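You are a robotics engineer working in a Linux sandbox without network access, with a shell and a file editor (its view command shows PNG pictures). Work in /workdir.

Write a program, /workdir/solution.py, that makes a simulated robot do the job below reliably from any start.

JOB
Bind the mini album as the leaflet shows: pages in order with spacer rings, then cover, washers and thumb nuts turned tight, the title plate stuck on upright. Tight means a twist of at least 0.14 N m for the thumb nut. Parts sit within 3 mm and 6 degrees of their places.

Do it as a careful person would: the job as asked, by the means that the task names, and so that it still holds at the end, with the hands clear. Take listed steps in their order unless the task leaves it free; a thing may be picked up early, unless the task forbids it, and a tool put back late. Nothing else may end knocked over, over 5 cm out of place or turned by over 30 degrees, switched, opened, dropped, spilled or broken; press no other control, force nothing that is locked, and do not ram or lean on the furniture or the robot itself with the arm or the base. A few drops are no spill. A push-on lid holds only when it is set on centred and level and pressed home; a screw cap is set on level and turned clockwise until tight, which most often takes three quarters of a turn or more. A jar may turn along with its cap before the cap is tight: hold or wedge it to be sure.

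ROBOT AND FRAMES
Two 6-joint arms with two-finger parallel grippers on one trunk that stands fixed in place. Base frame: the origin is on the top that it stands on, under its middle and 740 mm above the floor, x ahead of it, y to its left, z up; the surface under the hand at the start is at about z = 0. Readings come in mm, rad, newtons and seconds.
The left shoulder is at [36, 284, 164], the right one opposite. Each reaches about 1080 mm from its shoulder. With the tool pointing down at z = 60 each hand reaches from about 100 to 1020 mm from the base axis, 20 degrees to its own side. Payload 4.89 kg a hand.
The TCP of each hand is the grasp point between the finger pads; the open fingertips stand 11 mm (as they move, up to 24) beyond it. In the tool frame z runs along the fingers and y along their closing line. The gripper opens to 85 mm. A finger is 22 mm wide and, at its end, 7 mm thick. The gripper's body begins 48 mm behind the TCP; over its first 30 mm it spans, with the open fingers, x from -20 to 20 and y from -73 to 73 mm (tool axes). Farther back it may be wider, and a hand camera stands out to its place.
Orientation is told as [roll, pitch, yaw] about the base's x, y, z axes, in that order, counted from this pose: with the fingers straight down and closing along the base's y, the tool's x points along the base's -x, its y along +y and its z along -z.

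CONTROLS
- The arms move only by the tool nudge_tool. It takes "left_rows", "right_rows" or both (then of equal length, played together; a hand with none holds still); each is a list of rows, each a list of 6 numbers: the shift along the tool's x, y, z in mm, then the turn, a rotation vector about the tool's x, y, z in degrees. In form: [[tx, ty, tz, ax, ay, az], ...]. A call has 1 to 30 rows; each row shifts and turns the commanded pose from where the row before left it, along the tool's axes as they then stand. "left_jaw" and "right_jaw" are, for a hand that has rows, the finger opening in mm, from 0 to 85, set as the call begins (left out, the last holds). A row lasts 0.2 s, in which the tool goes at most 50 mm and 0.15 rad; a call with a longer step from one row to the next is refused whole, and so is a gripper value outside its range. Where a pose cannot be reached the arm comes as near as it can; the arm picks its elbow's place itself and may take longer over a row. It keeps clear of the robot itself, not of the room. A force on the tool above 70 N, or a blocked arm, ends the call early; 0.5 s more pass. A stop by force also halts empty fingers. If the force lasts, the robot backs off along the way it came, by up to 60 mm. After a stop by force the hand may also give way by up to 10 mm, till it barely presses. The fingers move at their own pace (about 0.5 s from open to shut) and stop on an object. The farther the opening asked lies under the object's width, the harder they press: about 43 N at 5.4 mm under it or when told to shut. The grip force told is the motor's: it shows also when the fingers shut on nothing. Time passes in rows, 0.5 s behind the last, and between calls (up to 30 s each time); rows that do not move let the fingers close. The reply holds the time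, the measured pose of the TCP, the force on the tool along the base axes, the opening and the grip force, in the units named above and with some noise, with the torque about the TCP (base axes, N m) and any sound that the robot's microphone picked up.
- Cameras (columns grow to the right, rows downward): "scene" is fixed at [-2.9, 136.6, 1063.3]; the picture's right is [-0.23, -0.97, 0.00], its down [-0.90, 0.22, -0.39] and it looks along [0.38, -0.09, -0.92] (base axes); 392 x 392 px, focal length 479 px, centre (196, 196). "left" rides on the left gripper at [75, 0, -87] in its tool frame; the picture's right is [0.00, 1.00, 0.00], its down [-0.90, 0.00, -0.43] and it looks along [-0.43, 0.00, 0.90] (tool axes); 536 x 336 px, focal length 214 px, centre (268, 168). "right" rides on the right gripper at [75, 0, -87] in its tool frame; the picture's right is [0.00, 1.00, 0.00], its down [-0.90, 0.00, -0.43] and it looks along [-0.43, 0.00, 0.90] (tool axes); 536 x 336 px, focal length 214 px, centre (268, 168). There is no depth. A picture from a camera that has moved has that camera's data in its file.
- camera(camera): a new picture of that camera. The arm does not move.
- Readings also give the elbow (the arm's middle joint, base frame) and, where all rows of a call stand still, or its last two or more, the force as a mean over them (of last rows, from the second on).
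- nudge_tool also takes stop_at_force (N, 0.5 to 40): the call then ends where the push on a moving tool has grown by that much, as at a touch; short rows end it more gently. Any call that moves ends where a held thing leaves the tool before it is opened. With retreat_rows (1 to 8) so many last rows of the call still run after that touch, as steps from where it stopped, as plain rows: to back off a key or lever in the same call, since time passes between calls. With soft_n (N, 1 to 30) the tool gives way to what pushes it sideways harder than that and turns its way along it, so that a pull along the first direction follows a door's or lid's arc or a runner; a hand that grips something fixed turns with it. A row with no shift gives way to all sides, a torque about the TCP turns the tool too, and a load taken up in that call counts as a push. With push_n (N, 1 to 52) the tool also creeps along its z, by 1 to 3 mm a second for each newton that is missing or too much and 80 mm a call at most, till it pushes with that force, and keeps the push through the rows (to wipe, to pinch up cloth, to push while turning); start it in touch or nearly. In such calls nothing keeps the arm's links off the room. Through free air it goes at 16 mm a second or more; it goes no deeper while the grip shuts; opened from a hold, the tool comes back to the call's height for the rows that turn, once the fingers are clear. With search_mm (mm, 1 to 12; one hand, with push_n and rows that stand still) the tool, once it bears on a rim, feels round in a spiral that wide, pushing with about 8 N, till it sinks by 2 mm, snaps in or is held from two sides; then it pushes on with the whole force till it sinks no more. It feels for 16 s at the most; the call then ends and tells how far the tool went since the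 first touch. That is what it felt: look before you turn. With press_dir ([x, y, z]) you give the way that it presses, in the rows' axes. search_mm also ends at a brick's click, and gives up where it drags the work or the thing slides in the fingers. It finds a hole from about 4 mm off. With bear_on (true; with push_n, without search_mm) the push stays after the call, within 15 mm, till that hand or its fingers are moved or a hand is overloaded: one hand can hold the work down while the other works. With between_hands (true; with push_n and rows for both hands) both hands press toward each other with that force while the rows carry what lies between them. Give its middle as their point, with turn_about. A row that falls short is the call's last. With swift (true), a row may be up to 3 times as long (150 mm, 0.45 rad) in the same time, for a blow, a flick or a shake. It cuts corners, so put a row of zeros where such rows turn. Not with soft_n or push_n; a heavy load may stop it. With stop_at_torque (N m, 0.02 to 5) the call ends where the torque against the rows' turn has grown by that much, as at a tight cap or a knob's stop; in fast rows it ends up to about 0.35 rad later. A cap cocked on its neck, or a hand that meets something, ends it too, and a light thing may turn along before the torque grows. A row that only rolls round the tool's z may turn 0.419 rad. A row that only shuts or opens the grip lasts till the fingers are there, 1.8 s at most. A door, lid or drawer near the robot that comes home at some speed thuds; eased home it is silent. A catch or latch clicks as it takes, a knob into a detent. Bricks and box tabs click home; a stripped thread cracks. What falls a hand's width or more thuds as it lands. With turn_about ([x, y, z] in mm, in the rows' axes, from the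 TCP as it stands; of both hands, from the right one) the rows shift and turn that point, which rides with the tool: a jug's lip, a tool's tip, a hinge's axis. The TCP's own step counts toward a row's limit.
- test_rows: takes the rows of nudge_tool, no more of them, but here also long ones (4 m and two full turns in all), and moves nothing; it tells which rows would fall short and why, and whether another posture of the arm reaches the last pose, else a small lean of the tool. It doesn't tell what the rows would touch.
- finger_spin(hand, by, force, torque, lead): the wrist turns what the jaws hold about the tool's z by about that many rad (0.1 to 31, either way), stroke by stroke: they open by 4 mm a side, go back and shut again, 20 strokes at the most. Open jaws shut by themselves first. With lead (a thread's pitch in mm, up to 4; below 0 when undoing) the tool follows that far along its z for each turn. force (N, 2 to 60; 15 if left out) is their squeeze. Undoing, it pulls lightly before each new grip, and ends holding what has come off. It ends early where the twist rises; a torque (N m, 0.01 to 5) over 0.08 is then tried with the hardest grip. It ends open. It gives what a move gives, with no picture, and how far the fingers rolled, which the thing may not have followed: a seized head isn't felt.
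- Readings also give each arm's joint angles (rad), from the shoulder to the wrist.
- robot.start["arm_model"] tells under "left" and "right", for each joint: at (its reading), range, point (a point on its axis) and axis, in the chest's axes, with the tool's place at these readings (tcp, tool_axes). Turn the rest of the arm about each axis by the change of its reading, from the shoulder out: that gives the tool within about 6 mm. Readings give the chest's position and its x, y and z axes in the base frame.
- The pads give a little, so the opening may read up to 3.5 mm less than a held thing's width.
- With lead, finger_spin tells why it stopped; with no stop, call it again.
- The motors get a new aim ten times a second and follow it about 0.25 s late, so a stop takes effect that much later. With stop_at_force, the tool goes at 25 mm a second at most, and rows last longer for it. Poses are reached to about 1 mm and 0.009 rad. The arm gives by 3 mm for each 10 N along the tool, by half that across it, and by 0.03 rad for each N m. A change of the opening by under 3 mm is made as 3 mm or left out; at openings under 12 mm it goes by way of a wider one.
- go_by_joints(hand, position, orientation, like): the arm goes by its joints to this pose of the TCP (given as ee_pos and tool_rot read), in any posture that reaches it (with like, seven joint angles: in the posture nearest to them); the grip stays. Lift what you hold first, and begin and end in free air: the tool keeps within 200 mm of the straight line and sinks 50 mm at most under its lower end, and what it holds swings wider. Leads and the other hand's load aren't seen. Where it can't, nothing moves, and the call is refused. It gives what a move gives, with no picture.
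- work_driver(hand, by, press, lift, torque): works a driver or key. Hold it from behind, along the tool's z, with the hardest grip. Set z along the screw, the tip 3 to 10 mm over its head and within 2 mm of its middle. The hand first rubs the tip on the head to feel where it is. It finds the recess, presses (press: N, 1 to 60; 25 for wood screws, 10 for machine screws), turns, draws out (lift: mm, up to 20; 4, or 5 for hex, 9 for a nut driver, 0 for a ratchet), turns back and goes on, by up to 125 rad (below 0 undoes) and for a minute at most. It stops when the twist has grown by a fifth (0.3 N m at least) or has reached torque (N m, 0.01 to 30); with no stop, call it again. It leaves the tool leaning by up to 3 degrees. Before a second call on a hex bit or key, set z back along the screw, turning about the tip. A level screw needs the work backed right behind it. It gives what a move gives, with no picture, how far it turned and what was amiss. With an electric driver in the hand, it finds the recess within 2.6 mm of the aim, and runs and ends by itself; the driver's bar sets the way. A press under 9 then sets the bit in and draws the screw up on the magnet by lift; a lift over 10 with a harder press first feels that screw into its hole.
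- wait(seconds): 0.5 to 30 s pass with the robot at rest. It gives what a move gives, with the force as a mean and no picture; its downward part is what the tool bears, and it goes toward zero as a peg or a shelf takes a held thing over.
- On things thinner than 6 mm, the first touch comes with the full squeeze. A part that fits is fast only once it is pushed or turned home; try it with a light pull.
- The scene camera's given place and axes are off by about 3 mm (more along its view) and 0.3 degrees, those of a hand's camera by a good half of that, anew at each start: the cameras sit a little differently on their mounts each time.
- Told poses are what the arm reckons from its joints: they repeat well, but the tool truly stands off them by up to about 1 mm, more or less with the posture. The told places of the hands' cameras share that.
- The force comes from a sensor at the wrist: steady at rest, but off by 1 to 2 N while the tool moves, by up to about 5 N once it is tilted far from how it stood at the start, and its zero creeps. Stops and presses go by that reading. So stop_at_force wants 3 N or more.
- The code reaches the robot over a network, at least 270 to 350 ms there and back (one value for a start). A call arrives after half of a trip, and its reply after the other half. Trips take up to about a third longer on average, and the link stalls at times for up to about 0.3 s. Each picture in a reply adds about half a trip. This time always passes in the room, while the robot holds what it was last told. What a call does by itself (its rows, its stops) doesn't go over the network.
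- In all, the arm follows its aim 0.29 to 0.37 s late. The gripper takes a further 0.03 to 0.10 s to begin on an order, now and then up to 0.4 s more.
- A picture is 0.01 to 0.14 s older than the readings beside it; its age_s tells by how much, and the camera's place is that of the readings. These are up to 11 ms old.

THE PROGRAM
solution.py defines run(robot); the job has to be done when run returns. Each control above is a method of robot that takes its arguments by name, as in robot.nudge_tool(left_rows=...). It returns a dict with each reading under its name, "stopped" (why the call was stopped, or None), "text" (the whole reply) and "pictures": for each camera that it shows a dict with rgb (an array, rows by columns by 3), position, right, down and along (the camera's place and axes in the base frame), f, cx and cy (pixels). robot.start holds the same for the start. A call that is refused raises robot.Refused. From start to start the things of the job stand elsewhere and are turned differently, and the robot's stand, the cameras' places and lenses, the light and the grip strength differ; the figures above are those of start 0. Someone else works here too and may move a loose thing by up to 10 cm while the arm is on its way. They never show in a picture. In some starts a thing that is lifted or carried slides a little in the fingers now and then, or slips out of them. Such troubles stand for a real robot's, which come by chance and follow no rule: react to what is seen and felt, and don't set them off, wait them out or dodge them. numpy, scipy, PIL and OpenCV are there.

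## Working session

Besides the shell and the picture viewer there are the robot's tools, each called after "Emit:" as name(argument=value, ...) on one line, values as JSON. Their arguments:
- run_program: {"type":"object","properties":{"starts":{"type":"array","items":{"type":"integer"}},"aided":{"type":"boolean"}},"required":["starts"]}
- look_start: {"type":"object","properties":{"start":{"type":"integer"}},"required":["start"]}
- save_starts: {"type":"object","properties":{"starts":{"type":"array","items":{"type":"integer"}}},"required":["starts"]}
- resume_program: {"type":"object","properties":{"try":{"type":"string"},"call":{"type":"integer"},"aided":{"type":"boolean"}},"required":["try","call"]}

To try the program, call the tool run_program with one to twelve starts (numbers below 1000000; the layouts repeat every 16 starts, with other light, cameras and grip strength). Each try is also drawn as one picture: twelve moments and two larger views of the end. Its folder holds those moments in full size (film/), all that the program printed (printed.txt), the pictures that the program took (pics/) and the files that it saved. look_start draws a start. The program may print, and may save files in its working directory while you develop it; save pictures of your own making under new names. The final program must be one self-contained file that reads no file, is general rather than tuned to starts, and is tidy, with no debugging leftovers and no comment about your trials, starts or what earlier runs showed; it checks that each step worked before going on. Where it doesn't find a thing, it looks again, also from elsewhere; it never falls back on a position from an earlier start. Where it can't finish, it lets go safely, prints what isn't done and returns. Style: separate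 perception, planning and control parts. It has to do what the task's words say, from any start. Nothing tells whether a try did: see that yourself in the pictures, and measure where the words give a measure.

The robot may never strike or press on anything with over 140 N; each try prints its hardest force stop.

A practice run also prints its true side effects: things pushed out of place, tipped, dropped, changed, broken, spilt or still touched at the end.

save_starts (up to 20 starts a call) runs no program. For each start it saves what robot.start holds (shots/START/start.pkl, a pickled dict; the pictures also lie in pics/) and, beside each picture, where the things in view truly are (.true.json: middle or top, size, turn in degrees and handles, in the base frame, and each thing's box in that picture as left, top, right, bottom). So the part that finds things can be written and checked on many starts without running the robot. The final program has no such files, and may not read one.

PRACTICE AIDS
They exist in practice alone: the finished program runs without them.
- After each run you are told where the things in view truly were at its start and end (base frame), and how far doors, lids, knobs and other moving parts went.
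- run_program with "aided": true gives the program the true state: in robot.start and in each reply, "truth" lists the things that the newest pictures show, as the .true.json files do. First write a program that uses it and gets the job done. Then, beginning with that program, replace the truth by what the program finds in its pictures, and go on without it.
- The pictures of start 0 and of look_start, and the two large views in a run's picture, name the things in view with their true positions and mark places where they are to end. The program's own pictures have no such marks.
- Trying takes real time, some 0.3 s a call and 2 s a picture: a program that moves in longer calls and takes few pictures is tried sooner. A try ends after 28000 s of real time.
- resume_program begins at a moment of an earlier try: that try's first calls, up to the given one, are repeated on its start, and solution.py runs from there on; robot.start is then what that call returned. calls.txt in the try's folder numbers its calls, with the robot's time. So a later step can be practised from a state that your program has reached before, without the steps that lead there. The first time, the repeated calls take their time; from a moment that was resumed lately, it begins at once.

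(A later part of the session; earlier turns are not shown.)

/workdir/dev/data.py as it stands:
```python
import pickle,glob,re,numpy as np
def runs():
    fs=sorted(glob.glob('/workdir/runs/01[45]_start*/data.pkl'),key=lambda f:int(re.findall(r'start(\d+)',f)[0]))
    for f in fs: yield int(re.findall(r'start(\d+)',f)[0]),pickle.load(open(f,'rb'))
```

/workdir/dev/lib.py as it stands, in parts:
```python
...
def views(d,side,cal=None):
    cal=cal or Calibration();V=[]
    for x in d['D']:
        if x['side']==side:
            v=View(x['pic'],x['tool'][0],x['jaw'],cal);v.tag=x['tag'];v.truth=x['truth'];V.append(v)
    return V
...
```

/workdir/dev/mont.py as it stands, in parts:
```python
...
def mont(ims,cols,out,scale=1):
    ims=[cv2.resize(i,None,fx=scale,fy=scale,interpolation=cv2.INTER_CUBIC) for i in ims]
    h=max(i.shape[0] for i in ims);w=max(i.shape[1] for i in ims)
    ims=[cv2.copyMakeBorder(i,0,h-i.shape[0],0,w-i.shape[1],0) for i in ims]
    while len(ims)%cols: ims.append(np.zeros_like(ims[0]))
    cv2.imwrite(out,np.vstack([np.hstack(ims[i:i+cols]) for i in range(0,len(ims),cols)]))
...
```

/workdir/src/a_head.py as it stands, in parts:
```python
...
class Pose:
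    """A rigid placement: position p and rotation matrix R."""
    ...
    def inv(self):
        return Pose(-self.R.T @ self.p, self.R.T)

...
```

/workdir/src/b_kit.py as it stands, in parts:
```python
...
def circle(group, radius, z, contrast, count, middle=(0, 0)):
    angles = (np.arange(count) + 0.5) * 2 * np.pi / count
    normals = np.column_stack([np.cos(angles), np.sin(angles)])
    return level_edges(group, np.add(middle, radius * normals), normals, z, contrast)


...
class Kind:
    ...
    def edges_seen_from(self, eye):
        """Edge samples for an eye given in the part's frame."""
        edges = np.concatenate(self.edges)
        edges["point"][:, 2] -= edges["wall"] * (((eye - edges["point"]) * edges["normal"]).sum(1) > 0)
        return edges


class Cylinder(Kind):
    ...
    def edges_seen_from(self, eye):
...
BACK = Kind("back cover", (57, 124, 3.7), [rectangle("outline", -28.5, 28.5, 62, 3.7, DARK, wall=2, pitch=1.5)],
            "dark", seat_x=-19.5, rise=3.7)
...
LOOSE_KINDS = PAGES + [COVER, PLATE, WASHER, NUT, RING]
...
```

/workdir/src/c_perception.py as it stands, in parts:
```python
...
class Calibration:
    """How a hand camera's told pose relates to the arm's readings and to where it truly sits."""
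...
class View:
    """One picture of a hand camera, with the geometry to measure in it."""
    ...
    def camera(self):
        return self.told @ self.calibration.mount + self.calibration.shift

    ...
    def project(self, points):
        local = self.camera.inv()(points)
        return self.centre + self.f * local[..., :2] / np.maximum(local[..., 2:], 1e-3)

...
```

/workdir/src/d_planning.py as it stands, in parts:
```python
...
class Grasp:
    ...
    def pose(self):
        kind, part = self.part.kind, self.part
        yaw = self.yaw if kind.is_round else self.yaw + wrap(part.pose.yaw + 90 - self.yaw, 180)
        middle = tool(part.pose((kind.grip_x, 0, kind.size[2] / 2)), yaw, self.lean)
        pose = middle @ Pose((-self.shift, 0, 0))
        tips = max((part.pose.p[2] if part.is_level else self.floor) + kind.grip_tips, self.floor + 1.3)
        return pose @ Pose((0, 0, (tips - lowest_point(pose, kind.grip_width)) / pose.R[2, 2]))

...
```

```bash
cd /workdir; cut -c1-235 runs/016_start0/log.txt
```

```text
[  56.2] calibrate True 16 [ 0.71 -0.29  0.73] [-0.22  1.41 -3.96] [0.31 0.1  0.02]
[  56.2] stock [('ring', 340, -26, 11, 0.99, 0), ('ring', 388, 232, 11, 0.98, 0), ('ring', 471, 22, 12, 0.98, 0), ('late', 370, 338, 18, 0.97, 0), ('ring', 200, -140, 11, 0.96, 0), (' nut', 470, 144, 13, 0.96, 0), ('ring', 281, 207, 11
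[  71.0]    seated #17 back cover [370.86  84.8   10.71] yaw -0.1 tilt 0 {'outline': 0.86} seen 2.0 off [ 0.04 -0.02  0.86] []
[  75.9] shift 18 [-0.51 -0.18 -0.13]
[  75.9]    again #18 orange page [ 371.25 -170.22   21.76] yaw 0.0 tilt 0 {'hole': 1.0, 'outline': 1.0, 'photo': 1.0} seen 1.0 moved [-0.22  0.24  0.48] [('page', [370.0, -170.0, 21.0], -90.0, 0)]
[  78.0]    again #19 orange page [ 371.12 -170.19   21.75] yaw 0.1 tilt 0 {'hole': 1.0, 'outline': 0.99, 'photo': 0.97} seen 1.8 moved [-0.13  0.03 -0.01] [('page', [370.0, -170.0, 21.0], -90.0, 0)]
[  85.1]    took orange page shift 0 l p[ 365.3 -170.5   45.4] aim[ 365.19 -170.16   45.15] yaw -89.8 F[0.4, -0.2, 0.8] Tz 0.02 w 24.1 g 42.0 want [ 365.12 -170.2    45.15]
[  87.8]    inhand #20 orange page [ 0.19 -0.55 -0.  ] -0.08 {'photo': 0.93, 'hole': 1.0, 'outline': 0.93} 0.69 [370.48  84.99  98.81] [('page', [370.0, 85.0, 99.0], -90.0, 0)]
[  97.0]    touch to 89.3 l p[366.1  84.4  92.7] aim[365.81  84.58  92.7 ] yaw -89.8 F[-0.4, -0.4, 1.1] Tz -0.02 w 24.1 g 41.9
[ 101.9]    push 2.5 l p[366.   84.4  92.6] aim[365.81  84.58  92.6 ] yaw -89.8 F[-0.9, 0.1, 3.0] Tz -0.01 w 24.1 g 42.0
[ 103.5]    touch to 89.3 l p[366.   84.4  92.7] aim[365.81  84.58  92.7 ] yaw -89.8 F[-0.4, -0.3, 1.3] Tz -0.04 w 24.1 g 42.3
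[ 108.5]    push 2.5 l p[365.6  84.2  92.4] aim[365.81  84.58  92.4 ] yaw -90.0 F[0.1, -0.9, 2.4] Tz -0.03 w 24.1 g 42.3
[ 110.1]    touch to 89.3 l p[366.3  84.3  92.6] aim[365.81  84.58  92.6 ] yaw -90.0 F[-0.2, -0.4, 1.2] Tz -0.04 w 24.1 g 41.5
[ 115.0]    push 2.5 l p[366.5  84.7  87.2] aim[365.81  84.58  87.2 ] yaw -90.0 F[0.2, -0.3, -0.1] Tz -0.02 w 24.1 g 42.1
[ 119.6]    touch to 45.0 l p[365.8  84.4  45.5] aim[365.81  84.58  45.5 ] yaw -90.0 F[-0.7, 0.2, 0.1] Tz -0.04 w 24.1 g 41.9
[ 124.5]    push 2.5 l p[366.   84.1  41.2] aim[365.81  84.58  41.2 ] yaw -90.0 F[-4.2, -1.8, 3.3] Tz -0.05 w 24.1 g 42.4
[ 126.1]    touch to 37.5 l p[365.9  84.1  41.2] aim[365.81  84.58  41.2 ] yaw -90.0 F[-0.5, 0.1, 1.0] Tz -0.05 w 24.1 g 42.3
[ 135.4]    seated #22 orange page [372.47  84.53  17.56] yaw -0.0 tilt 0 {'outline': 0.9, 'photo': 1.0} seen 1.7 off [ 1.11 -0.26  0.36] [('page', [371.0, 85.0, 17.0], -90.0, 0)]
[ 135.4]    seated #22 orange page [372.47  84.53  17.56] yaw -0.0 tilt 0 {'outline': 0.9, 'photo': 1.0} seen 1.7 off [ 1.11 -0.26  0.36] [('page', [371.0, 85.0, 17.0], -90.0, 0)]
[ 135.4] >> bound: orange page at 12 mm
[ 138.5]    again #23 spacer ring [471.42  22.79  12.25] yaw 0.0 tilt 0 {'hole': 1.0, 'rim': 1.0} seen 1.0 moved [ 0.28 -0.11 -0.04] [('ring', [471.0, 23.0, 12.0], -134.0, 0)]
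[ 140.6] shift 24 [-0.07 -0.27 -0.39]
[ 140.6]    again #24 spacer ring [471.42  22.82  12.52] yaw 0.0 tilt 0 {'hole': 1.0, 'rim': 1.0} seen 2.0 moved [0.   0.03 0.26] [('ring', [471.0, 23.0, 12.0], -134.0, 0)]
[ 146.9]    took spacer ring shift 1.5 l p[473.4  23.2  35.3] aim[473.    22.89  35.02] yaw 0.2 F[0.4, -0.3, 1.0] Tz -0.01 w 16.1 g 43.3 want [472.92  22.82  35.02]
[ 149.0]    inhand #25 spacer ring [ 0.74 -0.37 -0.  ] -0.00 {'rim': 0.83, 'hole': 0.83} 0.68 [390.83 125.7   99.58] [('ring', [391.0, 126.0, 99.0], -134.0, 0)]
[ 153.9]    touch to 95.4 l p[393.7 126.9  97.5] aim[393.76 126.9   97.5 ] yaw 0.2 F[-0.1, 0.2, 0.0] Tz -0.02 w 16.1 g 43.1
[ 158.0]    touch to 95.4 l p[395.1 126.3  98.3] aim[395.08 126.86  98.3 ] yaw 0.2 F[0.0, -0.4, 0.8] Tz -0.01 w 16.1 g 42.7
[ 162.2]    touch to 95.4 l p[394.3 127.8  98.5] aim[394.4  128.05  98.5 ] yaw -0.3 F[-0.1, -0.1, 0.8] Tz -0.02 w 16.1 g 43.1
[ 171.0]    touch to 86.4 l p[393.2 127.9  90.3] aim[393.04 128.09  90.3 ] yaw -0.3 F[0.1, -0.3, 1.2] Tz 0.0 w 16.1 g 43.0
[ 175.9]    push 2.5 l p[393.1 128.5  90.5] aim[393.04 128.09  90.5 ] yaw -0.3 F[-0.6, -0.4, 3.4] Tz 0.01 w 16.1 g 42.7
[ 177.6]    touch to 86.4 l p[393.2 128.4  90.6] aim[393.04 128.09  90.6 ] yaw -0.3 F[-0.2, -0.6, 1.3] Tz 0.0 w 16.1 g 42.5
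[ 182.6]    push 2.5 l p[392.7 128.5  90.5] aim[393.04 128.09  90.5 ] yaw -0.3 F[0.0, -0.9, 0.5] Tz 0.0 w 16.1 g 42.9
[ 184.3]    touch to 86.4 l p[392.7 128.5  90.5] aim[393.04 128.09  90.5 ] yaw -0.3 F[-0.3, -0.4, 0.8] Tz -0.02 w 16.1 g 43.3
[ 189.2]    push 2.5 l p[393.  128.4  87. ] aim[393.04 128.09  87.  ] yaw -0.3 F[-0.3, -0.4, 0.5] Tz -0.01 w 16.1 g 42.5
[ 196.9]    touch to 37.5 l p[392.8 128.1  44.3] aim[393.04 128.09  44.3 ] yaw -0.3 F[0.0, -0.7, 0.1] Tz -0.01 w 16.1 g 42.8
[ 201.8]    push 2.5 l p[392.8 128.   41.8] aim[393.04 128.09  41.8 ] yaw -0.3 F[-1.3, -3.4, 3.1] Tz 0.0 w 16.1 g 42.6
[ 203.3]    touch to 37.5 l p[392.8 127.9  41.8] aim[393.04 128.09  41.8 ] yaw -0.3 F[-0.1, -0.5, 0.5] Tz 0.0 w 16.1 g 43.0
[ 210.3]    seated #27 spacer ring [391.21 127.58  18.58] yaw -0.0 tilt 0 {'rim': 0.81} seen 1.5 off [-0.28  1.06 -0.02] [('ring', [391.0, 128.0, 19.0], -134.0, 0)]
[ 210.3]    seated #27 orange page [372.27  85.    17.38] yaw -0.2 tilt 0 {'outline': 0.87, 'photo': 0.98} seen 1.7 off [-0.2   0.47  0.18] [('page', [371.0, 85.0, 17.0], -90.0, 0)]
[ 210.3] >> bound: spacer ring on the left post at 15 mm
[ 213.9]    again #28 spacer ring [340.73 -25.99  11.87] yaw 0.0 tilt 0 {'hole': 1.0, 'rim': 1.0} seen 1.0 moved [ 0.28  0.16 -0.04] [('ring', [340.0, -26.0, 12.0], -156.0, 0)]
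[ 215.9]    again #29 spacer ring [340.68 -25.93  11.77] yaw 0.0 tilt 0 {'hole': 1.0, 'rim': 1.0} seen 2.0 moved [-0.05  0.06 -0.1 ] [('ring', [340.0, -26.0, 12.0], -156.0, 0)]
[ 222.2]    took spacer ring shift 1.5 l p[341.6 -24.5  34.3] aim[341.65 -24.78  34.27] yaw 44.9 F[0.2, -0.2, 0.8] Tz -0.01 w 16.1 g 42.9 want [341.74 -24.87  34.27]
[ 225.1]    inhand #30 spacer ring [-0.37 -0.4  -0.  ] -0.00 {'rim': 1.0, 'hole': 0.92} 0.68 [391.27  42.58  99.73] [('ring', [391.0, 43.0, 100.0], 158.0, 0)]
[ 234.8]    touch to 86.2 l p[392.1  43.   89.2] aim[392.24  43.27  89.2 ] yaw -0.4 F[0.0, -0.1, 1.4] Tz -0.01 w 16.1 g 43.1
[ 239.7]    push 2.5 l p[393.   43.5  83.3] aim[392.24  43.27  83.3 ] yaw -0.4 F[-0.8, -0.3, 0.5] Tz 0.0 w 16.1 g 42.4
[ 246.6]    touch to 37.3 l p[392.7  43.4  40.7] aim[392.24  43.27  40.7 ] yaw -0.4 F[-0.1, -0.1, 1.2] Tz 0.0 w 16.1 g 42.6
[ 253.4]    seated #32 spacer ring [391.32  43.17  18.42] yaw -0.2 tilt 0 {'rim': 0.83} seen 1.5 off [ 0.22  0.25 -0.18] [('ring', [391.0, 43.0, 19.0], 158.0, 0)]
[ 253.4]    seated #32 orange page [371.91  84.9   17.41] yaw -0.1 tilt 0 {'outline': 0.8, 'photo': 0.96} seen 1.7 off [-0.36 -0.1   0.21] [('page', [371.0, 85.0, 17.0], -90.0, 0)]
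[ 253.4] >> bound: spacer ring on the right post at 15 mm
[ 304.3] calibrate True 9 [-0.44  0.25 -0.17] [0.13 0.76 1.37] [-0.04  0.12  0.03]
[ 311.5]    seated #43 orange page [371.54  84.65  18.49] yaw 0.4 tilt 0 {'outline': 0.81, 'photo': 1.0} seen 1.7 off [-0.38 -0.25  1.29] [('page', [371.0, 85.0, 17.0], -90.0, 0)]
[ 316.0]    again #44 green page [266.42 339.54  21.89] yaw 0.2 tilt 0 {'hole': 0.79, 'outline': 0.92, 'photo': 1.0} seen 1.0 moved [ 0.09 -0.78  1.27] [('page', [265.0, 340.0, 21.0], -90.0, 0)]
[ 318.1]    again #45 green page [266.23 339.48  21.66] yaw 0.2 tilt 0 {'hole': 0.83, 'outline': 0.79, 'photo': 0.98} seen 1.8 moved [-0.2  -0.06 -0.22] [('page', [265.0, 340.0, 21.0], -90.0, 0)]
[ 324.6]    took green page shift 0 r p[260.5 339.3  45.3] aim[260.28 339.47  45.06] yaw 90.0 F[-0.2, 0.2, 0.2] Tz 0.02 w 24.1 g 42.1 want [260.23 339.46  45.06]
[ 327.6]    inhand #46 green page [-0.18  0.09  0.  ] 0.15 {'photo': 1.0, 'hole': 0.92, 'outline': 0.68} 0.69 [371.33  84.78  98.72] [('page', [370.0, 85.0, 98.0], -89.0, 1)]
[ 343.2]    touch to 48.8 r p[365.   84.6  52.5] aim[365.56  84.58  52.5 ] yaw 90.5 F[0.0, 0.5, 1.1] Tz 0.0 w 24.1 g 42.5
[ 352.3]    seated #48 green page [371.09  84.93  29.22] yaw 0.6 tilt 0 {'outline': 0.79, 'photo': 1.0} seen 1.7 off [-0.45  0.28  1.12] [('page', [370.0, 85.0, 28.0], -90.0, 0)]
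[ 352.3]    seated #48 green page [371.09  84.93  29.22] yaw 0.6 tilt 0 {'outline': 0.79, 'photo': 1.0} seen 1.7 off [-0.45  0.28  1.12] [('page', [370.0, 85.0, 28.0], -90.0, 0)]
[ 352.3] >> bound: green page at 23 mm
[ 355.4]    again #49 spacer ring [388.07 232.69  11.74] yaw 0.0 tilt 0 {'hole': 1.0, 'rim': 1.0} seen 1.0 moved [-0.44 -0.2   0.14] [('ring', [388.0, 233.0, 12.0], 178.0, 0)]
[ 357.4] shift 50 [ 0.29 -0.02 -0.39]
[ 357.4]    again #50 spacer ring [388.01 232.77  12.05] yaw 0.0 tilt 0 {'hole': 0.96, 'rim': 1.0} seen 2.0 moved [-0.06  0.09  0.31] [('ring', [388.0, 233.0, 12.0], 178.0, 0)]
[ 363.5]    took spacer ring shift 1.5 r p[389.3 232.7  34.5] aim[389.53 232.76  34.55] yaw 0.1 F[-0.2, 1.1, 0.3] Tz 0.01 w 15.7 g 42.9 want [389.51 232.77  34.55]
[ 365.7]    inhand #51 spacer ring [-0.22 -0.04  0.  ] -0.00 {'rim': 0.38, 'hole': 1.0} 0.64 [389.36 127.17  99.64] [('ring', [389.0, 127.0, 99.0], 179.0, 0)]
[ 374.6]    touch to 87.1 r p[390.8 127.6  89.7] aim[390.91 127.19  89.7 ] yaw 0.6 F[-0.1, 0.4, 0.4] Tz 0.01 w 15.7 g 42.4
[ 379.5]    push 2.5 r p[390.7 126.9  88.6] aim[390.91 127.19  88.6 ] yaw 0.6 F[0.1, 0.3, -0.2] Tz 0.0 w 15.7 g 42.8
[ 387.9]    touch to 49.1 r p[390.7 127.7  51.8] aim[390.91 127.19  51.8 ] yaw 0.6 F[0.1, 0.4, 0.1] Tz 0.01 w 15.7 g 42.7
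[ 394.7]    seated #53 spacer ring [389.27 127.55  29.72] yaw 0.6 tilt 0 {'rim': 0.67} seen 1.5 off [-0.36  0.42  0.22] [('ring', [389.0, 128.0, 30.0], 179.0, 0)]
[ 394.7]    seated #53 green page [371.03  85.46  29.39] yaw 0.9 tilt 0 {'outline': 0.81, 'photo': 0.98} seen 1.7 off [-0.06  0.54  1.29] [('page', [370.0, 86.0, 28.0], -89.0, 0)]
[ 394.7] >> bound: spacer ring on the left post at 26 mm
[ 397.9]    again #54 spacer ring [281.15 207.76  11.82] yaw -0.0 tilt 0 {'hole': 1.0, 'rim': 1.0} seen 1.0 moved [-0.27  0.16  0.11] [('ring', [281.0, 208.0, 12.0], 68.0, 0)]
[ 399.9]    again #55 spacer ring [281.11 207.67  12.25] yaw -0.0 tilt 0 {'hole': 0.88, 'rim': 0.97} seen 2.0 moved [-0.05 -0.09  0.43] [('ring', [281.0, 208.0, 12.0], 68.0, 0)]
[ 406.2]    took spacer ring shift 1.5 r p[282.9 208.1  35.1] aim[282.7  207.78  34.75] yaw -0.0 F[0.1, 0.4, 0.1] Tz 0.01 w 16.1 g 42.8 want [282.61 207.67  34.75]
[ 408.7]    inhand #56 spacer ring [0.73 0.15 0.  ] -0.00 {'rim': 0.76, 'hole': 0.75} 0.66 [389.81  43.76  99.27] [('ring', [390.0, 44.0, 99.0], 68.0, 1)]
[ 417.5]    touch to 87.3 r p[392.6  43.8  90.4] aim[392.89  43.65  90.4 ] yaw 0.9 F[-0.7, 0.7, 0.1] Tz 0.02 w 16.1 g 43.1
[ 422.5]    push 2.5 r p[392.7  43.9  90.3] aim[392.89  43.65  90.3 ] yaw 0.9 F[-1.2, 0.6, 2.5] Tz 0.01 w 16.1 g 42.7
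[ 424.4]    touch to 87.3 r p[392.7  44.   90.4] aim[392.89  43.65  90.4 ] yaw 0.9 F[-1.0, 1.0, 0.3] Tz 0.01 w 16.1 g 43.0
[ 429.3]    push 2.5 r p[392.5  44.2  90.3] aim[392.89  43.65  90.3 ] yaw 0.9 F[-0.3, 0.1, 2.1] Tz 0.01 w 15.7 g 43.1
[ 431.2]    touch to 87.3 r p[392.6  44.1  90.4] aim[392.89  43.65  90.4 ] yaw 0.9 F[-0.5, 0.6, 0.4] Tz 0.0 w 15.7 g 42.8
[ 436.2]    push 2.5 r p[392.5  44.   85.9] aim[392.89  43.65  85.9 ] yaw 0.9 F[-0.6, -0.5, 0.2] Tz 0.01 w 15.7 g 42.9
[ 442.3]    touch to 49.3 r p[392.8  43.8  52.3] aim[392.89  43.65  52.3 ] yaw 0.9 F[-0.6, 0.7, 0.0] Tz 0.03 w 15.7 g 42.8
[ 449.0]    seated #58 spacer ring [390.89  43.73  29.82] yaw 0.9 tilt 0 {'rim': 0.91} seen 1.5 off [ 0.18 -0.04  0.32] [('ring', [391.0, 44.0, 30.0], 68.0, 0)]
[ 449.0]    seated #58 green page [371.13  85.5   29.22] yaw 0.8 tilt 0 {'outline': 0.77, 'photo': 1.0} seen 1.7 off [0.1  0.04 1.12] [('page', [370.0, 86.0, 28.0], -89.0, 0)]
[ 449.0] >> bound: spacer ring on the right post at 26 mm
[ 453.5] shift 59 [-0.39  0.16  0.03]
[ 453.5]    again #59 yellow page [471.44 339.38  22.26] yaw 0.2 tilt 0 {'hole': 0.67, 'outline': 1.0, 'photo': 0.61} seen 1.0 moved [ 0.12 -0.76  1.31] [('page', [470.0, 340.0, 21.0], -90.0, 0)]
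[ 455.5]    again #60 yellow page [471.3  339.42  22.05] yaw 0.2 tilt 0 {'hole': 0.67, 'outline': 0.99, 'photo': 0.62} seen 1.8 moved [-0.14  0.04 -0.21] [('page', [470.0, 340.0, 21.0], -90.0, 0)]
[ 462.6]    took yellow page shift 0 r p[465.4 340.   45.1] aim[465.34 339.48  45.45] yaw 90.1 F[-0.5, 0.7, -0.4] Tz 0.01 w 24.1 g 41.7 want [465.3  339.41  45.45]
[ 465.6] shift 61 [0.35 0.41 0.23]
[ 465.6]    inhand #61 yellow page [ 0.59 -1.44  0.  ] -0.16 {'photo': 0.21, 'hole': 0.25, 'outline': 0.27} 0.71 [372.85  84.71  98.89] []
[ 465.6] >> yellow page at 34 mm: it has shifted in the fingers
[ 467.4]    text r p[369.3  94.7 122.4] aim[365.24  85.49 122.1 ] yaw 91.1 F[-0.3, 0.4, -0.6] Tz -0.01 w 16.1 g 0.0 ['stopped in row 1 (right hand): the held thing left the tool; the commanded pose is now the measured one']
[ 467.4] >> yellow page at 34 mm: the right arm stopped: stopped in row 1 (right hand): the held thing left the tool; the commanded pose is now the measured one
[ 484.4] shift 65 [-0.19 -0.05 -0.41]
[ 494.1] shift 68 [-0.11  0.28  0.37]
[ 499.0] stock [('late', 370, 338, 18, 0.97, 0), ('ring', 200, -140, 11, 0.96, 0), (' nut', 470, 144, 13, 0.96, 0), (' nut', 347, 234, 13, 0.92, 0), ('over', 471, -170, 17, 0.91, 0), ('sher', 460, 209, 17, 0.91, 0), ('sher', 459, -39, 
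[ 511.1]    seated #70 green page [371.37  85.11  28.52] yaw 0.4 tilt 0 {'outline': 0.52, 'photo': 0.07} seen 1.7 off [ 0.25 -0.39  0.42] [('page', [370.0, 86.0, 28.0], -90.0, 0)]
[ 556.3] shift 83 [-0.1  -0.15  0.49]
[ 562.1] shift 85 [0.09 0.73 0.04]
[ 565.6] stock [('late', 370, 338, 18, 0.97, 0), ('ring', 200, -140, 11, 0.96, 0), (' nut', 470, 144, 13, 0.96, 0), (' nut', 347, 234, 13, 0.92, 0), ('over', 471, -170, 17, 0.91, 0), ('sher', 460, 209, 17, 0.91, 0), ('sher', 459, -39, 
[ 576.0] shift 88 [ 0.3  -0.02  0.43]
[ 593.4] shift 94 [-0.08  0.08 -0.4 ]
[ 596.1] shift 95 [-0.36 -0.14  0.01]
[ 601.7] shift 97 [ 0.12 -0.5  -0.22]
[ 613.1] stock [('late', 370, 338, 18, 0.97, 0), ('ring', 200, -140, 11, 0.96, 0), (' nut', 470, 144, 13, 0.96, 0), (' nut', 347, 234, 13, 0.92, 0), ('over', 471, -170, 17, 0.91, 0), ('sher', 460, 209, 17, 0.91, 0), ('sher', 459, -39, 
[ 613.1] >> Stopped: no loose yellow page is to be seen
[ 615.1] >> Not done: yellow page at 34 mm; spacer ring on the left post at 36 mm; spacer ring on the right post at 36 mm; purple page at 44 mm; spacer ring on the left post at 47 mm; spacer ring on the right post at 47 mm; cover at 55
[ 615.1] end, cpu 15.533728763
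```

View /workdir/runs/016_start0/film.png

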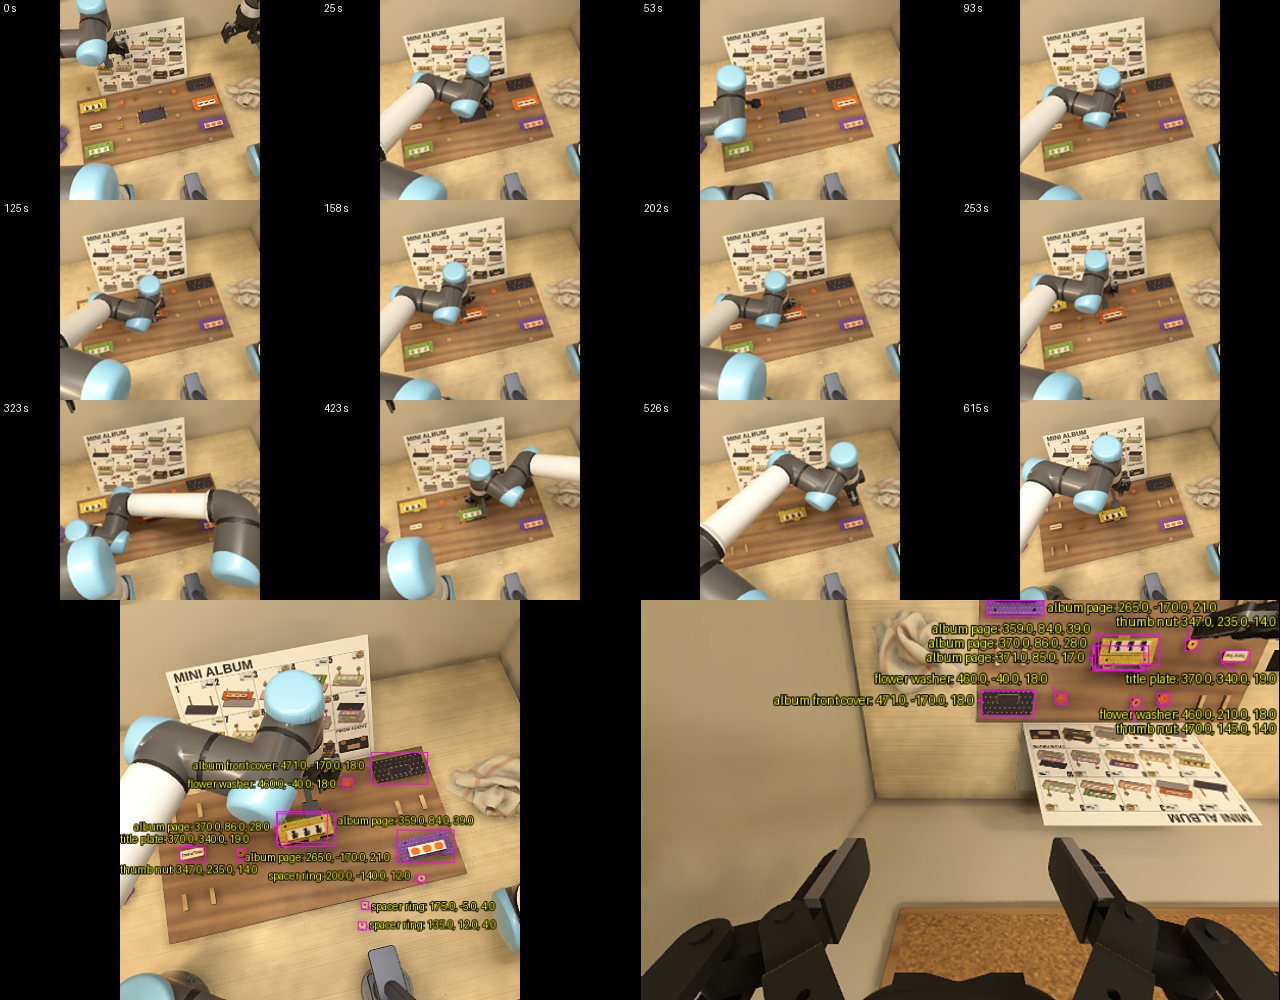

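```bash
cd /workdir; cat >> dev/lib.py <<'E'

def load(run):
    D=pickle.load(open(glob.glob(f'/workdir/runs/{run}*/views.pkl')[0] if '_' not in run else f'/workdir/runs/{run}/views.pkl','rb'));V=[]
    last={d['side']:d['cal'] for d in D}
    for n,d in enumerate(D):
        c=last[d['side']];d['pic']['rgb']=cv2.imdecode(d['pic']['rgb'],1)
        v=View(d['pic'],d['tool'][0],d['jaw'],Calibration(c[0],Pose(c[1],c[2]),True));v.d=d;v.n=n;v.truth=d['truth'];v.tag=d['tag'];V.append(v)
    return V
def overlay(v,kind,pose,scale=2,col=(255,0,0),im=None):
    if im is None: im=cv2.resize(v.rgb,None,fx=scale,fy=scale,interpolation=cv2.INTER_CUBIC)[...,::-1].copy()
    for e in kind.edges_seen_from(pose.inv()(v.camera.p)):
        q=(v.project(pose(e['point']))+0.5)*scale-0.5;cv2.circle(im,tuple(int(round(k)) for k in q),1,col,-1)
    return im
KIND={k.name:k for k in LOOSE_KINDS+[BACK]}
E
cat > dev/show.py <<'E'
exec(open('/workdir/dev/lib.py').read())
V=load(sys.argv[1]);ims=[]
for n in sys.argv[2:]:
    v=V[int(n)];im=v.rgb[...,::-1].copy();cv2.putText(im,f"{n} {v.tag} {v.d['t']}",(4,14),0,0.5,(255,255,255),1);ims.append(im)
mont(ims,2 if len(ims)<5 else 3,'/workdir/view/show.png',1.0 if len(ims)>4 else 1.3)
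E
python dev/show.py 016_start0 46 60 61 62; grep -v -E 'shift [0-9]+ \[|touch to|push 2.5' runs/016_start2/log.txt | sed -n '/yellow page at 34/,$p' | cut -c1-220 | head -70
```

```text
[ 445.9] >> bound: yellow page at 34 mm
[ 449.6]    again #64 spacer ring [308.88 285.76  11.5 ] yaw -0.0 tilt 0 {'hole': 1.0, 'rim': 1.0} seen 1.0 moved [ 0.59  0.21 -0.01] [('ring', [309.0, 286.0, 12.0], -108.0, 0)]
[ 451.8]    again #65 spacer ring [308.89 285.97  11.81] yaw -0.0 tilt 0 {'hole': 1.0, 'rim': 1.0} seen 2.0 moved [0.01 0.21 0.31] [('ring', [309.0, 286.0, 12.0], -108.0, 0)]
[ 458.3]    took spacer ring shift 1.5 r p[311.  285.8  34.7] aim[310.47 286.    34.31] yaw -0.0 F[-0.1, -0.2, 1.1] Tz 0.0 w 15.9 g 31.6 want [310.39 285.97  34.31]
[ 460.7]    inhand #66 spacer ring [ 0.48 -0.17 -0.  ] 0.00 {'rim': 0.95, 'hole': 0.92} 0.70 [338.14 127.19  99.1 ] [('ring', [339.0, 127.0, 99.0], -109.0, 1)]
[ 487.2]    seated #68 spacer ring [338.95 128.01  40.19] yaw 0.3 tilt 0 {'rim': 0.8} seen 1.5 off [ 0.34  0.31 -0.21] [('ring', [339.0, 128.0, 41.0], -109.0, 0)]
[ 487.2]    seated #68 yellow page [320.27  85.41  39.14] yaw 0.7 tilt 0 {'outline': 0.96, 'photo': 0.8} seen 1.7 off [ 0.41 -0.18  0.14] [('page', [320.0, 85.0, 39.0], -89.0, 0)]
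[ 487.2] >> bound: spacer ring on the left post at 36 mm
[ 491.5]    again #69 spacer ring [207.76 -83.96  11.98] yaw -0.0 tilt 0 {'hole': 1.0, 'rim': 1.0} seen 1.0 moved [ 0.82  0.47 -0.08] [('ring', [208.0, -84.0, 12.0], 87.0, 0)]
[ 493.6]    again #70 spacer ring [207.75 -83.92  11.71] yaw -0.0 tilt 0 {'hole': 1.0, 'rim': 1.0} seen 2.0 moved [-0.01  0.04 -0.27] [('ring', [208.0, -84.0, 12.0], 87.0, 0)]
[ 500.3]    took spacer ring shift 1.5 r p[208.4 -82.7  33.7] aim[208.48 -82.62  34.21] yaw 60.1 F[-0.2, -0.4, 0.3] Tz 0.02 w 15.6 g 32.5 want [208.5  -82.62  34.21]
[ 503.5]    inhand #71 spacer ring [-0.84  0.05 -0.  ] -0.00 {'rim': 0.94, 'hole': 0.92} 0.64 [340.79  43.85  99.33] [('ring', [340.0, 44.0, 101.0], 28.0, 0)]
[ 530.6]    seated #73 spacer ring [339.25  43.91  40.27] yaw 0.7 tilt 0 {'rim': 0.88} seen 1.5 off [-0.51  0.27 -0.13] [('ring', [339.0, 44.0, 41.0], 28.0, 0)]
[ 530.6]    seated #73 yellow page [320.    85.48  39.18] yaw 0.3 tilt 0 {'outline': 0.9, 'photo': 0.69} seen 1.7 off [-0.27  0.07  0.18] [('page', [319.0, 86.0, 39.0], -90.0, 0)]
[ 530.6] >> bound: spacer ring on the right post at 36 mm
[ 535.6]    text r p[ 243.4 -132.1  134.5] aim[369.07 113.97 122.11] yaw -70.7 F[-0.7, -0.3, 0.0] Tz -0.01 w 35.2 g 0.0 ['the right forearm leant on something, up to 50 N', 'hardest press of base, trunk or arm so far: 48
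[ 535.6] >> purple page at 44 mm: the right arm stopped: stopped in row 13 (right hand): the arm was blocked; the commanded pose is now the measured one
[ 538.8]    text r p[303.6  84.8 169.5] aim[ 243.4 -132.1  134.5] yaw -0.0 F[-1.1, -0.6, 0.2] Tz 0.0 w 35.2 g 0.0 ['hardest press of base, trunk or arm so far: 48 N', 'stops so far: 1']
[ 540.3]    text r p[303.7  84.9 169.5] aim[303.95  84.58 169.9 ] yaw -0.1 F[-0.7, -0.5, 0.9] Tz 0.0 w 35.2 g 0.0 ['hardest press of base, trunk or arm so far: 48 N', 'stops so far: 1']
[ 544.3]    text r p[ 489.4 -286.2  600.4] aim[303.97  84.6  169.9 ] yaw -0.1 F[-0.8, 0.2, 0.0] Tz -0.02 w 35.2 g 0.0 ['hardest press of base, trunk or arm so far: 48 N', 'stops so far: 1']
[ 547.6]    text l p[342.5  84.9 249.4] aim[490.2  287.22 599.72] yaw -0.3 F[-0.2, -0.4, 0.1] Tz 0.01 w 70.4 g 0.0 ['hardest press of base, trunk or arm so far: 48 N', 'stops so far: 1']
[ 549.4]    text l p[367.8  57.4 121.8] aim[343.73  84.6  249.88] yaw 0.1 F[-0.2, -0.6, -0.1] Tz 0.01 w 70.4 g 0.1 ['hardest press of base, trunk or arm so far: 48 N', 'stops so far: 1']
[ 551.6]    text l p[368.  112.9 121.9] aim[368.88  57.68 122.1 ] yaw 0.2 F[-0.6, -0.8, 0.1] Tz -0.01 w 70.4 g 0.0 ['hardest press of base, trunk or arm so far: 48 N', 'stops so far: 1']
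[ 551.6]    seated #75 yellow page [319.55  85.18  39.26] yaw 0.1 tilt 0 {'outline': 0.9, 'photo': 0.91} seen 1.7 off [-0.45 -0.3   0.26] [('page', [319.0, 86.0, 39.0], -90.0, 0)]
[ 553.8]    text l p[302.9  84.7 170.1] aim[368.68 113.58 122.12] yaw 0.2 F[0.2, -0.5, -0.5] Tz -0.01 w 70.4 g 0.0 ['hardest press of base, trunk or arm so far: 48 N', 'stops so far: 1']
[ 555.8]    text l p[336.   84.3 217.6] aim[303.81  84.56 170.02] yaw -0.3 F[-0.3, 0.4, -0.2] Tz -0.01 w 85.2 g 0.0 ['hardest press of base, trunk or arm so far: 48 N', 'stops so far: 1']
[ 558.7]    text l p[252.1  84.6 184.3] aim[336.83  84.48 217.92] yaw 0.0 F[-2.2, 0.0, -0.5] Tz 0.0 w 85.2 g 0.1 ['hardest press of base, trunk or arm so far: 48 N', 'stops so far: 1']
[ 561.8]    text l p[ 244.5 -126.1  183.7] aim[252.58  84.51 184.36] yaw -20.1 F[-2.3, -0.3, -0.6] Tz -0.08 w 85.2 g 0.1 ['hardest press of base, trunk or arm so far: 48 N', 'stops so far: 1']
[ 566.1]    text l p[ 283.5 -139.5  228.2] aim[ 245.36 -126.1   184.24] yaw -90.3 F[-0.2, -0.8, 0.4] Tz 0.0 w 85.2 g 0.0 ['hardest press of base, trunk or arm so far: 48 N', 'stops so far: 1']
[ 569.2]    text l p[ 438.5 -149.5  238. ] aim[ 283.97 -139.17  228.51] yaw -59.9 F[0.9, -0.5, 0.2] Tz -0.02 w 85.2 g 0.1 ['hardest press of base, trunk or arm so far: 48 N', 'stops so far: 1']
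[ 572.5]    text l p[337.5  44.2 119. ] aim[ 438.85 -149.26  237.83] yaw -60.0 F[0.0, -0.6, -0.1] Tz 0.0 w 85.2 g 0.0 ['hardest press of base, trunk or arm so far: 48 N', 'stops so far: 1']
[ 576.4]    text l p[291.   43.6 118.9] aim[337.53  43.9  119.  ] yaw -120.1 F[-0.4, -0.2, -0.4] Tz -0.01 w 85.2 g 0.0 ['hardest press of base, trunk or arm so far: 48 N', 'stops so far: 1']
[ 581.9]    text l p[406.8  84.5  98.3] aim[290.63  43.78 118.98] yaw 0.1 F[-2.8, -0.2, -0.5] Tz -0.02 w 85.2 g 0.1 ['hardest press of base, trunk or arm so far: 48 N', 'stops so far: 1']
[ 585.0]    text l p[361.5  46.6 112.5] aim[406.46  84.53  98.3 ] yaw -0.1 F[-0.5, -0.1, -0.5] Tz -0.04 w 85.2 g 0.1 ['hardest press of base, trunk or arm so far: 48 N', 'stops so far: 1']
[ 588.3]    text l p[332.  122.8 121.3] aim[361.13  46.57 112.34] yaw -5.4 F[1.3, -1.4, 0.9] Tz -0.01 w 85.2 g 0.0 ['hardest press of base, trunk or arm so far: 48 N', 'stops so far: 1']
[ 592.2]    text l p[337.7 124.8 119. ] aim[332.35 122.55 120.99] yaw 60.1 F[-0.7, -0.2, -0.7] Tz 0.0 w 85.2 g 0.1 ['hardest press of base, trunk or arm so far: 48 N', 'stops so far: 1']
[ 596.2]    text l p[290.2 124.9 118.8] aim[337.57 125.14 119.  ] yaw 119.9 F[-0.1, -0.6, -0.1] Tz 0.0 w 85.2 g 0.1 ['hardest press of base, trunk or arm so far: 48 N', 'stops so far: 1']
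[ 599.3]    text l p[168.9 258.6 238.3] aim[290.47 125.16 118.96] yaw 119.8 F[-1.4, 0.0, -0.3] Tz -0.05 w 85.2 g 0.1 ['hardest press of base, trunk or arm so far: 48 N', 'stops so far: 1']
[ 602.4]    text l p[283.7 308.1 228.7] aim[169.1  258.32 237.89] yaw 90.3 F[-1.1, 0.2, -0.7] Tz -0.06 w 85.2 g 0.1 ['hardest press of base, trunk or arm so far: 48 N', 'stops so far: 1']
[ 605.5]    text l p[438.9 318.3 237.5] aim[283.93 308.12 228.61] yaw 60.1 F[0.3, -0.5, -0.6] Tz 0.01 w 85.2 g 0.0 ['hardest press of base, trunk or arm so far: 48 N', 'stops so far: 1']
[ 609.1]    text l p[303.4  84.4 170.6] aim[438.85 318.31 237.73] yaw -0.1 F[0.1, 0.2, -0.7] Tz 0.01 w 85.2 g 0.2 ['hardest press of base, trunk or arm so far: 48 N', 'stops so far: 1']
[ 609.1] stock [('late', 318, 338, 18, 0.99, 0), ('ring', 149, -204, 12, 0.98, 0), (' nut', 396, 122, 12, 0.95, 0), ('sher', 408, -40, 17, 0.92, 0), (' nut', 392, 247, 13, 0.92, 0), ('over', 419, -170, 17, 0.91, 0), ('sh
[ 613.6]    text l p[ 208.5 -215.6  140.3] aim[303.91  84.5  170.12] yaw -90.2 F[-0.3, 0.0, -0.3] Tz 0.0 w 35.2 g 0.0 ['hardest press of base, trunk or arm so far: 48 N', 'stops so far: 1']
[ 613.6]    again #91 purple page [ 214.98 -170.13   21.62] yaw -0.1 tilt 0 {'hole': 1.0, 'outline': 1.0, 'photo': 1.0} seen 1.0 moved [-0.02  0.12 -0.27] [('page', [215.0, -170.0, 21.0], -90.0, 0)]
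[ 615.8]    text l p[ 208.6 -170.3   80.9] aim[ 208.84 -215.31  140.29] yaw -90.2 F[-0.5, -0.4, -0.3] Tz 0.01 w 35.2 g 0.0 ['hardest press of base, trunk or arm so far: 48 N', 'stops so far: 1']
[ 615.8]    again #92 purple page [ 215.05 -170.13   21.1 ] yaw -0.1 tilt 0 {'hole': 1.0, 'outline': 0.99, 'photo': 1.0} seen 1.8 moved [ 0.08 -0.   -0.52] [('page', [215.0, -170.0, 21.0], -90.0, 0)]
[ 617.8]    text l p[ 208.9 -169.5   63.8] aim[ 208.9  -170.16   80.19] yaw -90.2 F[-0.1, -0.1, -0.4] Tz 0.02 w 35.2 g 0.1 ['hardest press of base, trunk or arm so far: 48 N', 'stops so far: 1']
[ 620.8]    text l p[ 209.  -169.9   44.5] aim[ 209.02 -170.     63.56] yaw -90.2 F[-0.6, -0.1, -0.1] Tz 0.0 w 35.2 g 0.1 ['hardest press of base, trunk or arm so far: 48 N', 'stops so far: 1']
[ 623.3]    text l p[ 209.  -169.9   44.2] aim[ 209.02 -170.     44.5 ] yaw -90.2 F[-0.4, -0.3, -0.2] Tz 0.01 w 24.0 g 31.3 ['hardest press of base, trunk or arm so far: 48 N', 'stops so far: 1']
[ 623.3]    took purple page shift 0 l p[ 209.  -169.9   44.2] aim[ 209.02 -170.     44.5 ] yaw -90.2 F[-0.4, -0.3, -0.2] Tz 0.01 w 24.0 g 31.3 want [ 209.05 -170.12   44.5 ]
[ 626.4]    text l p[312.9  85.6 122.3] aim[ 209.02 -170.     44.5 ] yaw -90.2 F[-0.8, -0.8, 0.0] Tz 0.01 w 24.0 g 31.2 ['hardest press of base, trunk or arm so far: 48 N', 'stops so far: 1']
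[ 626.4]    inhand #93 purple page [-0.08 -0.11 -0.  ] 0.06 {'outline': 0.96, 'photo': 1.0, 'hole': 0.92} 0.69 [318.91  85.57  99.03] [('page', [319.0, 86.0, 99.0], -90.0, 0)]
[ 628.6]    text l p[313.2  85.2 103.5] aim[313.42  85.25 122.06] yaw -90.2 F[0.0, -0.4, -0.5] Tz 0.01 w 24.0 g 31.5 ['hardest press of base, trunk or arm so far: 48 N', 'stops so far: 1']
[ 631.6]    text l p[313.5  85.   97.2] aim[313.57  85.24 103.62] yaw -90.2 F[-0.2, -0.4, -0.2] Tz 0.02 w 24.0 g 31.3 ['hardest press of base, trunk or arm so far: 48 N', 'stops so far: 1']
[ 633.0]    text l p[313.5  84.9  94.1] aim[313.57  85.24  97.65] yaw -90.2 F[-0.1, -0.3, -0.8] Tz 0.01 w 24.0 g 31.2 ['hardest press of base, trunk or arm so far: 48 N', 'stops so far: 1']
[ 636.1]    text l p[313.5  85.   89.7] aim[313.57  85.24  94.15] yaw -90.2 F[-0.4, -0.4, 0.3] Tz 0.01 w 24.0 g 31.7 ['hardest press of base, trunk or arm so far: 48 N', 'stops so far: 1']
[ 638.1]    text l p[313.4  85.1  77.8] aim[313.57  85.24  88.65] yaw -90.2 F[-0.3, 0.0, -0.2] Tz 0.0 w 24.0 g 31.1 ['hardest press of base, trunk or arm so far: 48 N', 'stops so far: 1']
[ 641.0]    text l p[313.7  84.6  73. ] aim[313.57  85.24  77.05] yaw -90.2 F[-0.2, -0.2, 0.7] Tz 0.02 w 24.0 g 31.7 ['hardest press of base, trunk or arm so far: 48 N', 'stops so far: 1']
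[ 642.7]    text l p[313.7  84.6  73. ] aim[313.57  85.24  73.  ] yaw -89.7 F[-0.1, -0.5, 0.3] Tz 0.01 w 32.0 g 0.0 ['hardest press of base, trunk or arm so far: 48 N', 'stops so far: 1']
[ 644.1]    text l p[313.3  85.   97.5] aim[313.57  85.24  73.  ] yaw -89.7 F[-0.3, -0.1, -0.5] Tz 0.0 w 32.0 g 0.1 ['hardest press of base, trunk or arm so far: 48 N', 'stops so far: 1']
[ 648.2]    text l p[368.9 113.4 121.7] aim[313.51  85.18  97.9 ] yaw 0.1 F[-0.2, -0.8, -0.6] Tz -0.02 w 70.0 g 0.0 ['hardest press of base, trunk or arm so far: 48 N', 'stops so far: 1']
[ 650.4]    text l p[368.3  57.5 121.6] aim[368.57 113.31 122.15] yaw 0.1 F[-0.6, -0.3, -0.4] Tz -0.01 w 70.0 g 0.0 ['hardest press of base, trunk or arm so far: 48 N', 'stops so far: 1']
[ 650.4]    seated #95 purple page [319.56  84.46  50.1 ] yaw -0.1 tilt 0 {'outline': 0.91, 'photo': 1.0} seen 1.7 off [ 0.01 -0.71  0.2 ] [('page', [319.0, 85.0, 50.0], -90.0, 0)]
[ 650.4]    seated #95 purple page [319.56  84.46  50.1 ] yaw -0.1 tilt 0 {'outline': 0.91, 'photo': 1.0} seen 1.7 off [ 0.01 -0.71  0.2 ] [('page', [319.0, 85.0, 50.0], -90.0, 0)]
[ 650.4] >> bound: purple page at 44 mm
[ 654.5]    text l p[102.3 157.4 122.1] aim[368.55  57.33 122.13] yaw 0.1 F[-0.8, -0.5, -0.1] Tz 0.01 w 26.8 g 0.0 ['hardest press of base, trunk or arm so far: 48 N', 'stops so far: 1']
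[ 654.5]    again #96 spacer ring [ 55.78 157.7    4.14] yaw -0.0 tilt 0 {'hole': 1.0, 'rim': 1.0} seen 1.0 moved [-0.07  0.4  -0.2 ] [('ring', [56.0, 158.0, 4.0], 90.0, 0)]
[ 656.6]    text l p[ 57.3 157.3  61.4] aim[102.33 157.32 121.89] yaw 0.1 F[0.5, 0.2, -0.3] Tz 0.01 w 26.8 g 0.1 ['hardest press of base, trunk or arm so far: 48 N', 'stops so far: 1']
[ 656.6]    again #97 spacer ring [ 55.81 157.75   3.97] yaw -0.0 tilt 0 {'hole': 1.0, 'rim': 0.92} seen 2.0 moved [ 0.04  0.06 -0.17] [('ring', [56.0, 158.0, 4.0], 90.0, 0)]
[ 658.6]    text l p[ 57.3 157.2  42.4] aim[ 57.28 157.62  61.59] yaw 0.1 F[-0.3, -0.2, -0.1] Tz -0.01 w 26.8 g 0.0 ['hardest press of base, trunk or arm so far: 48 N', 'stops so far: 1']
```

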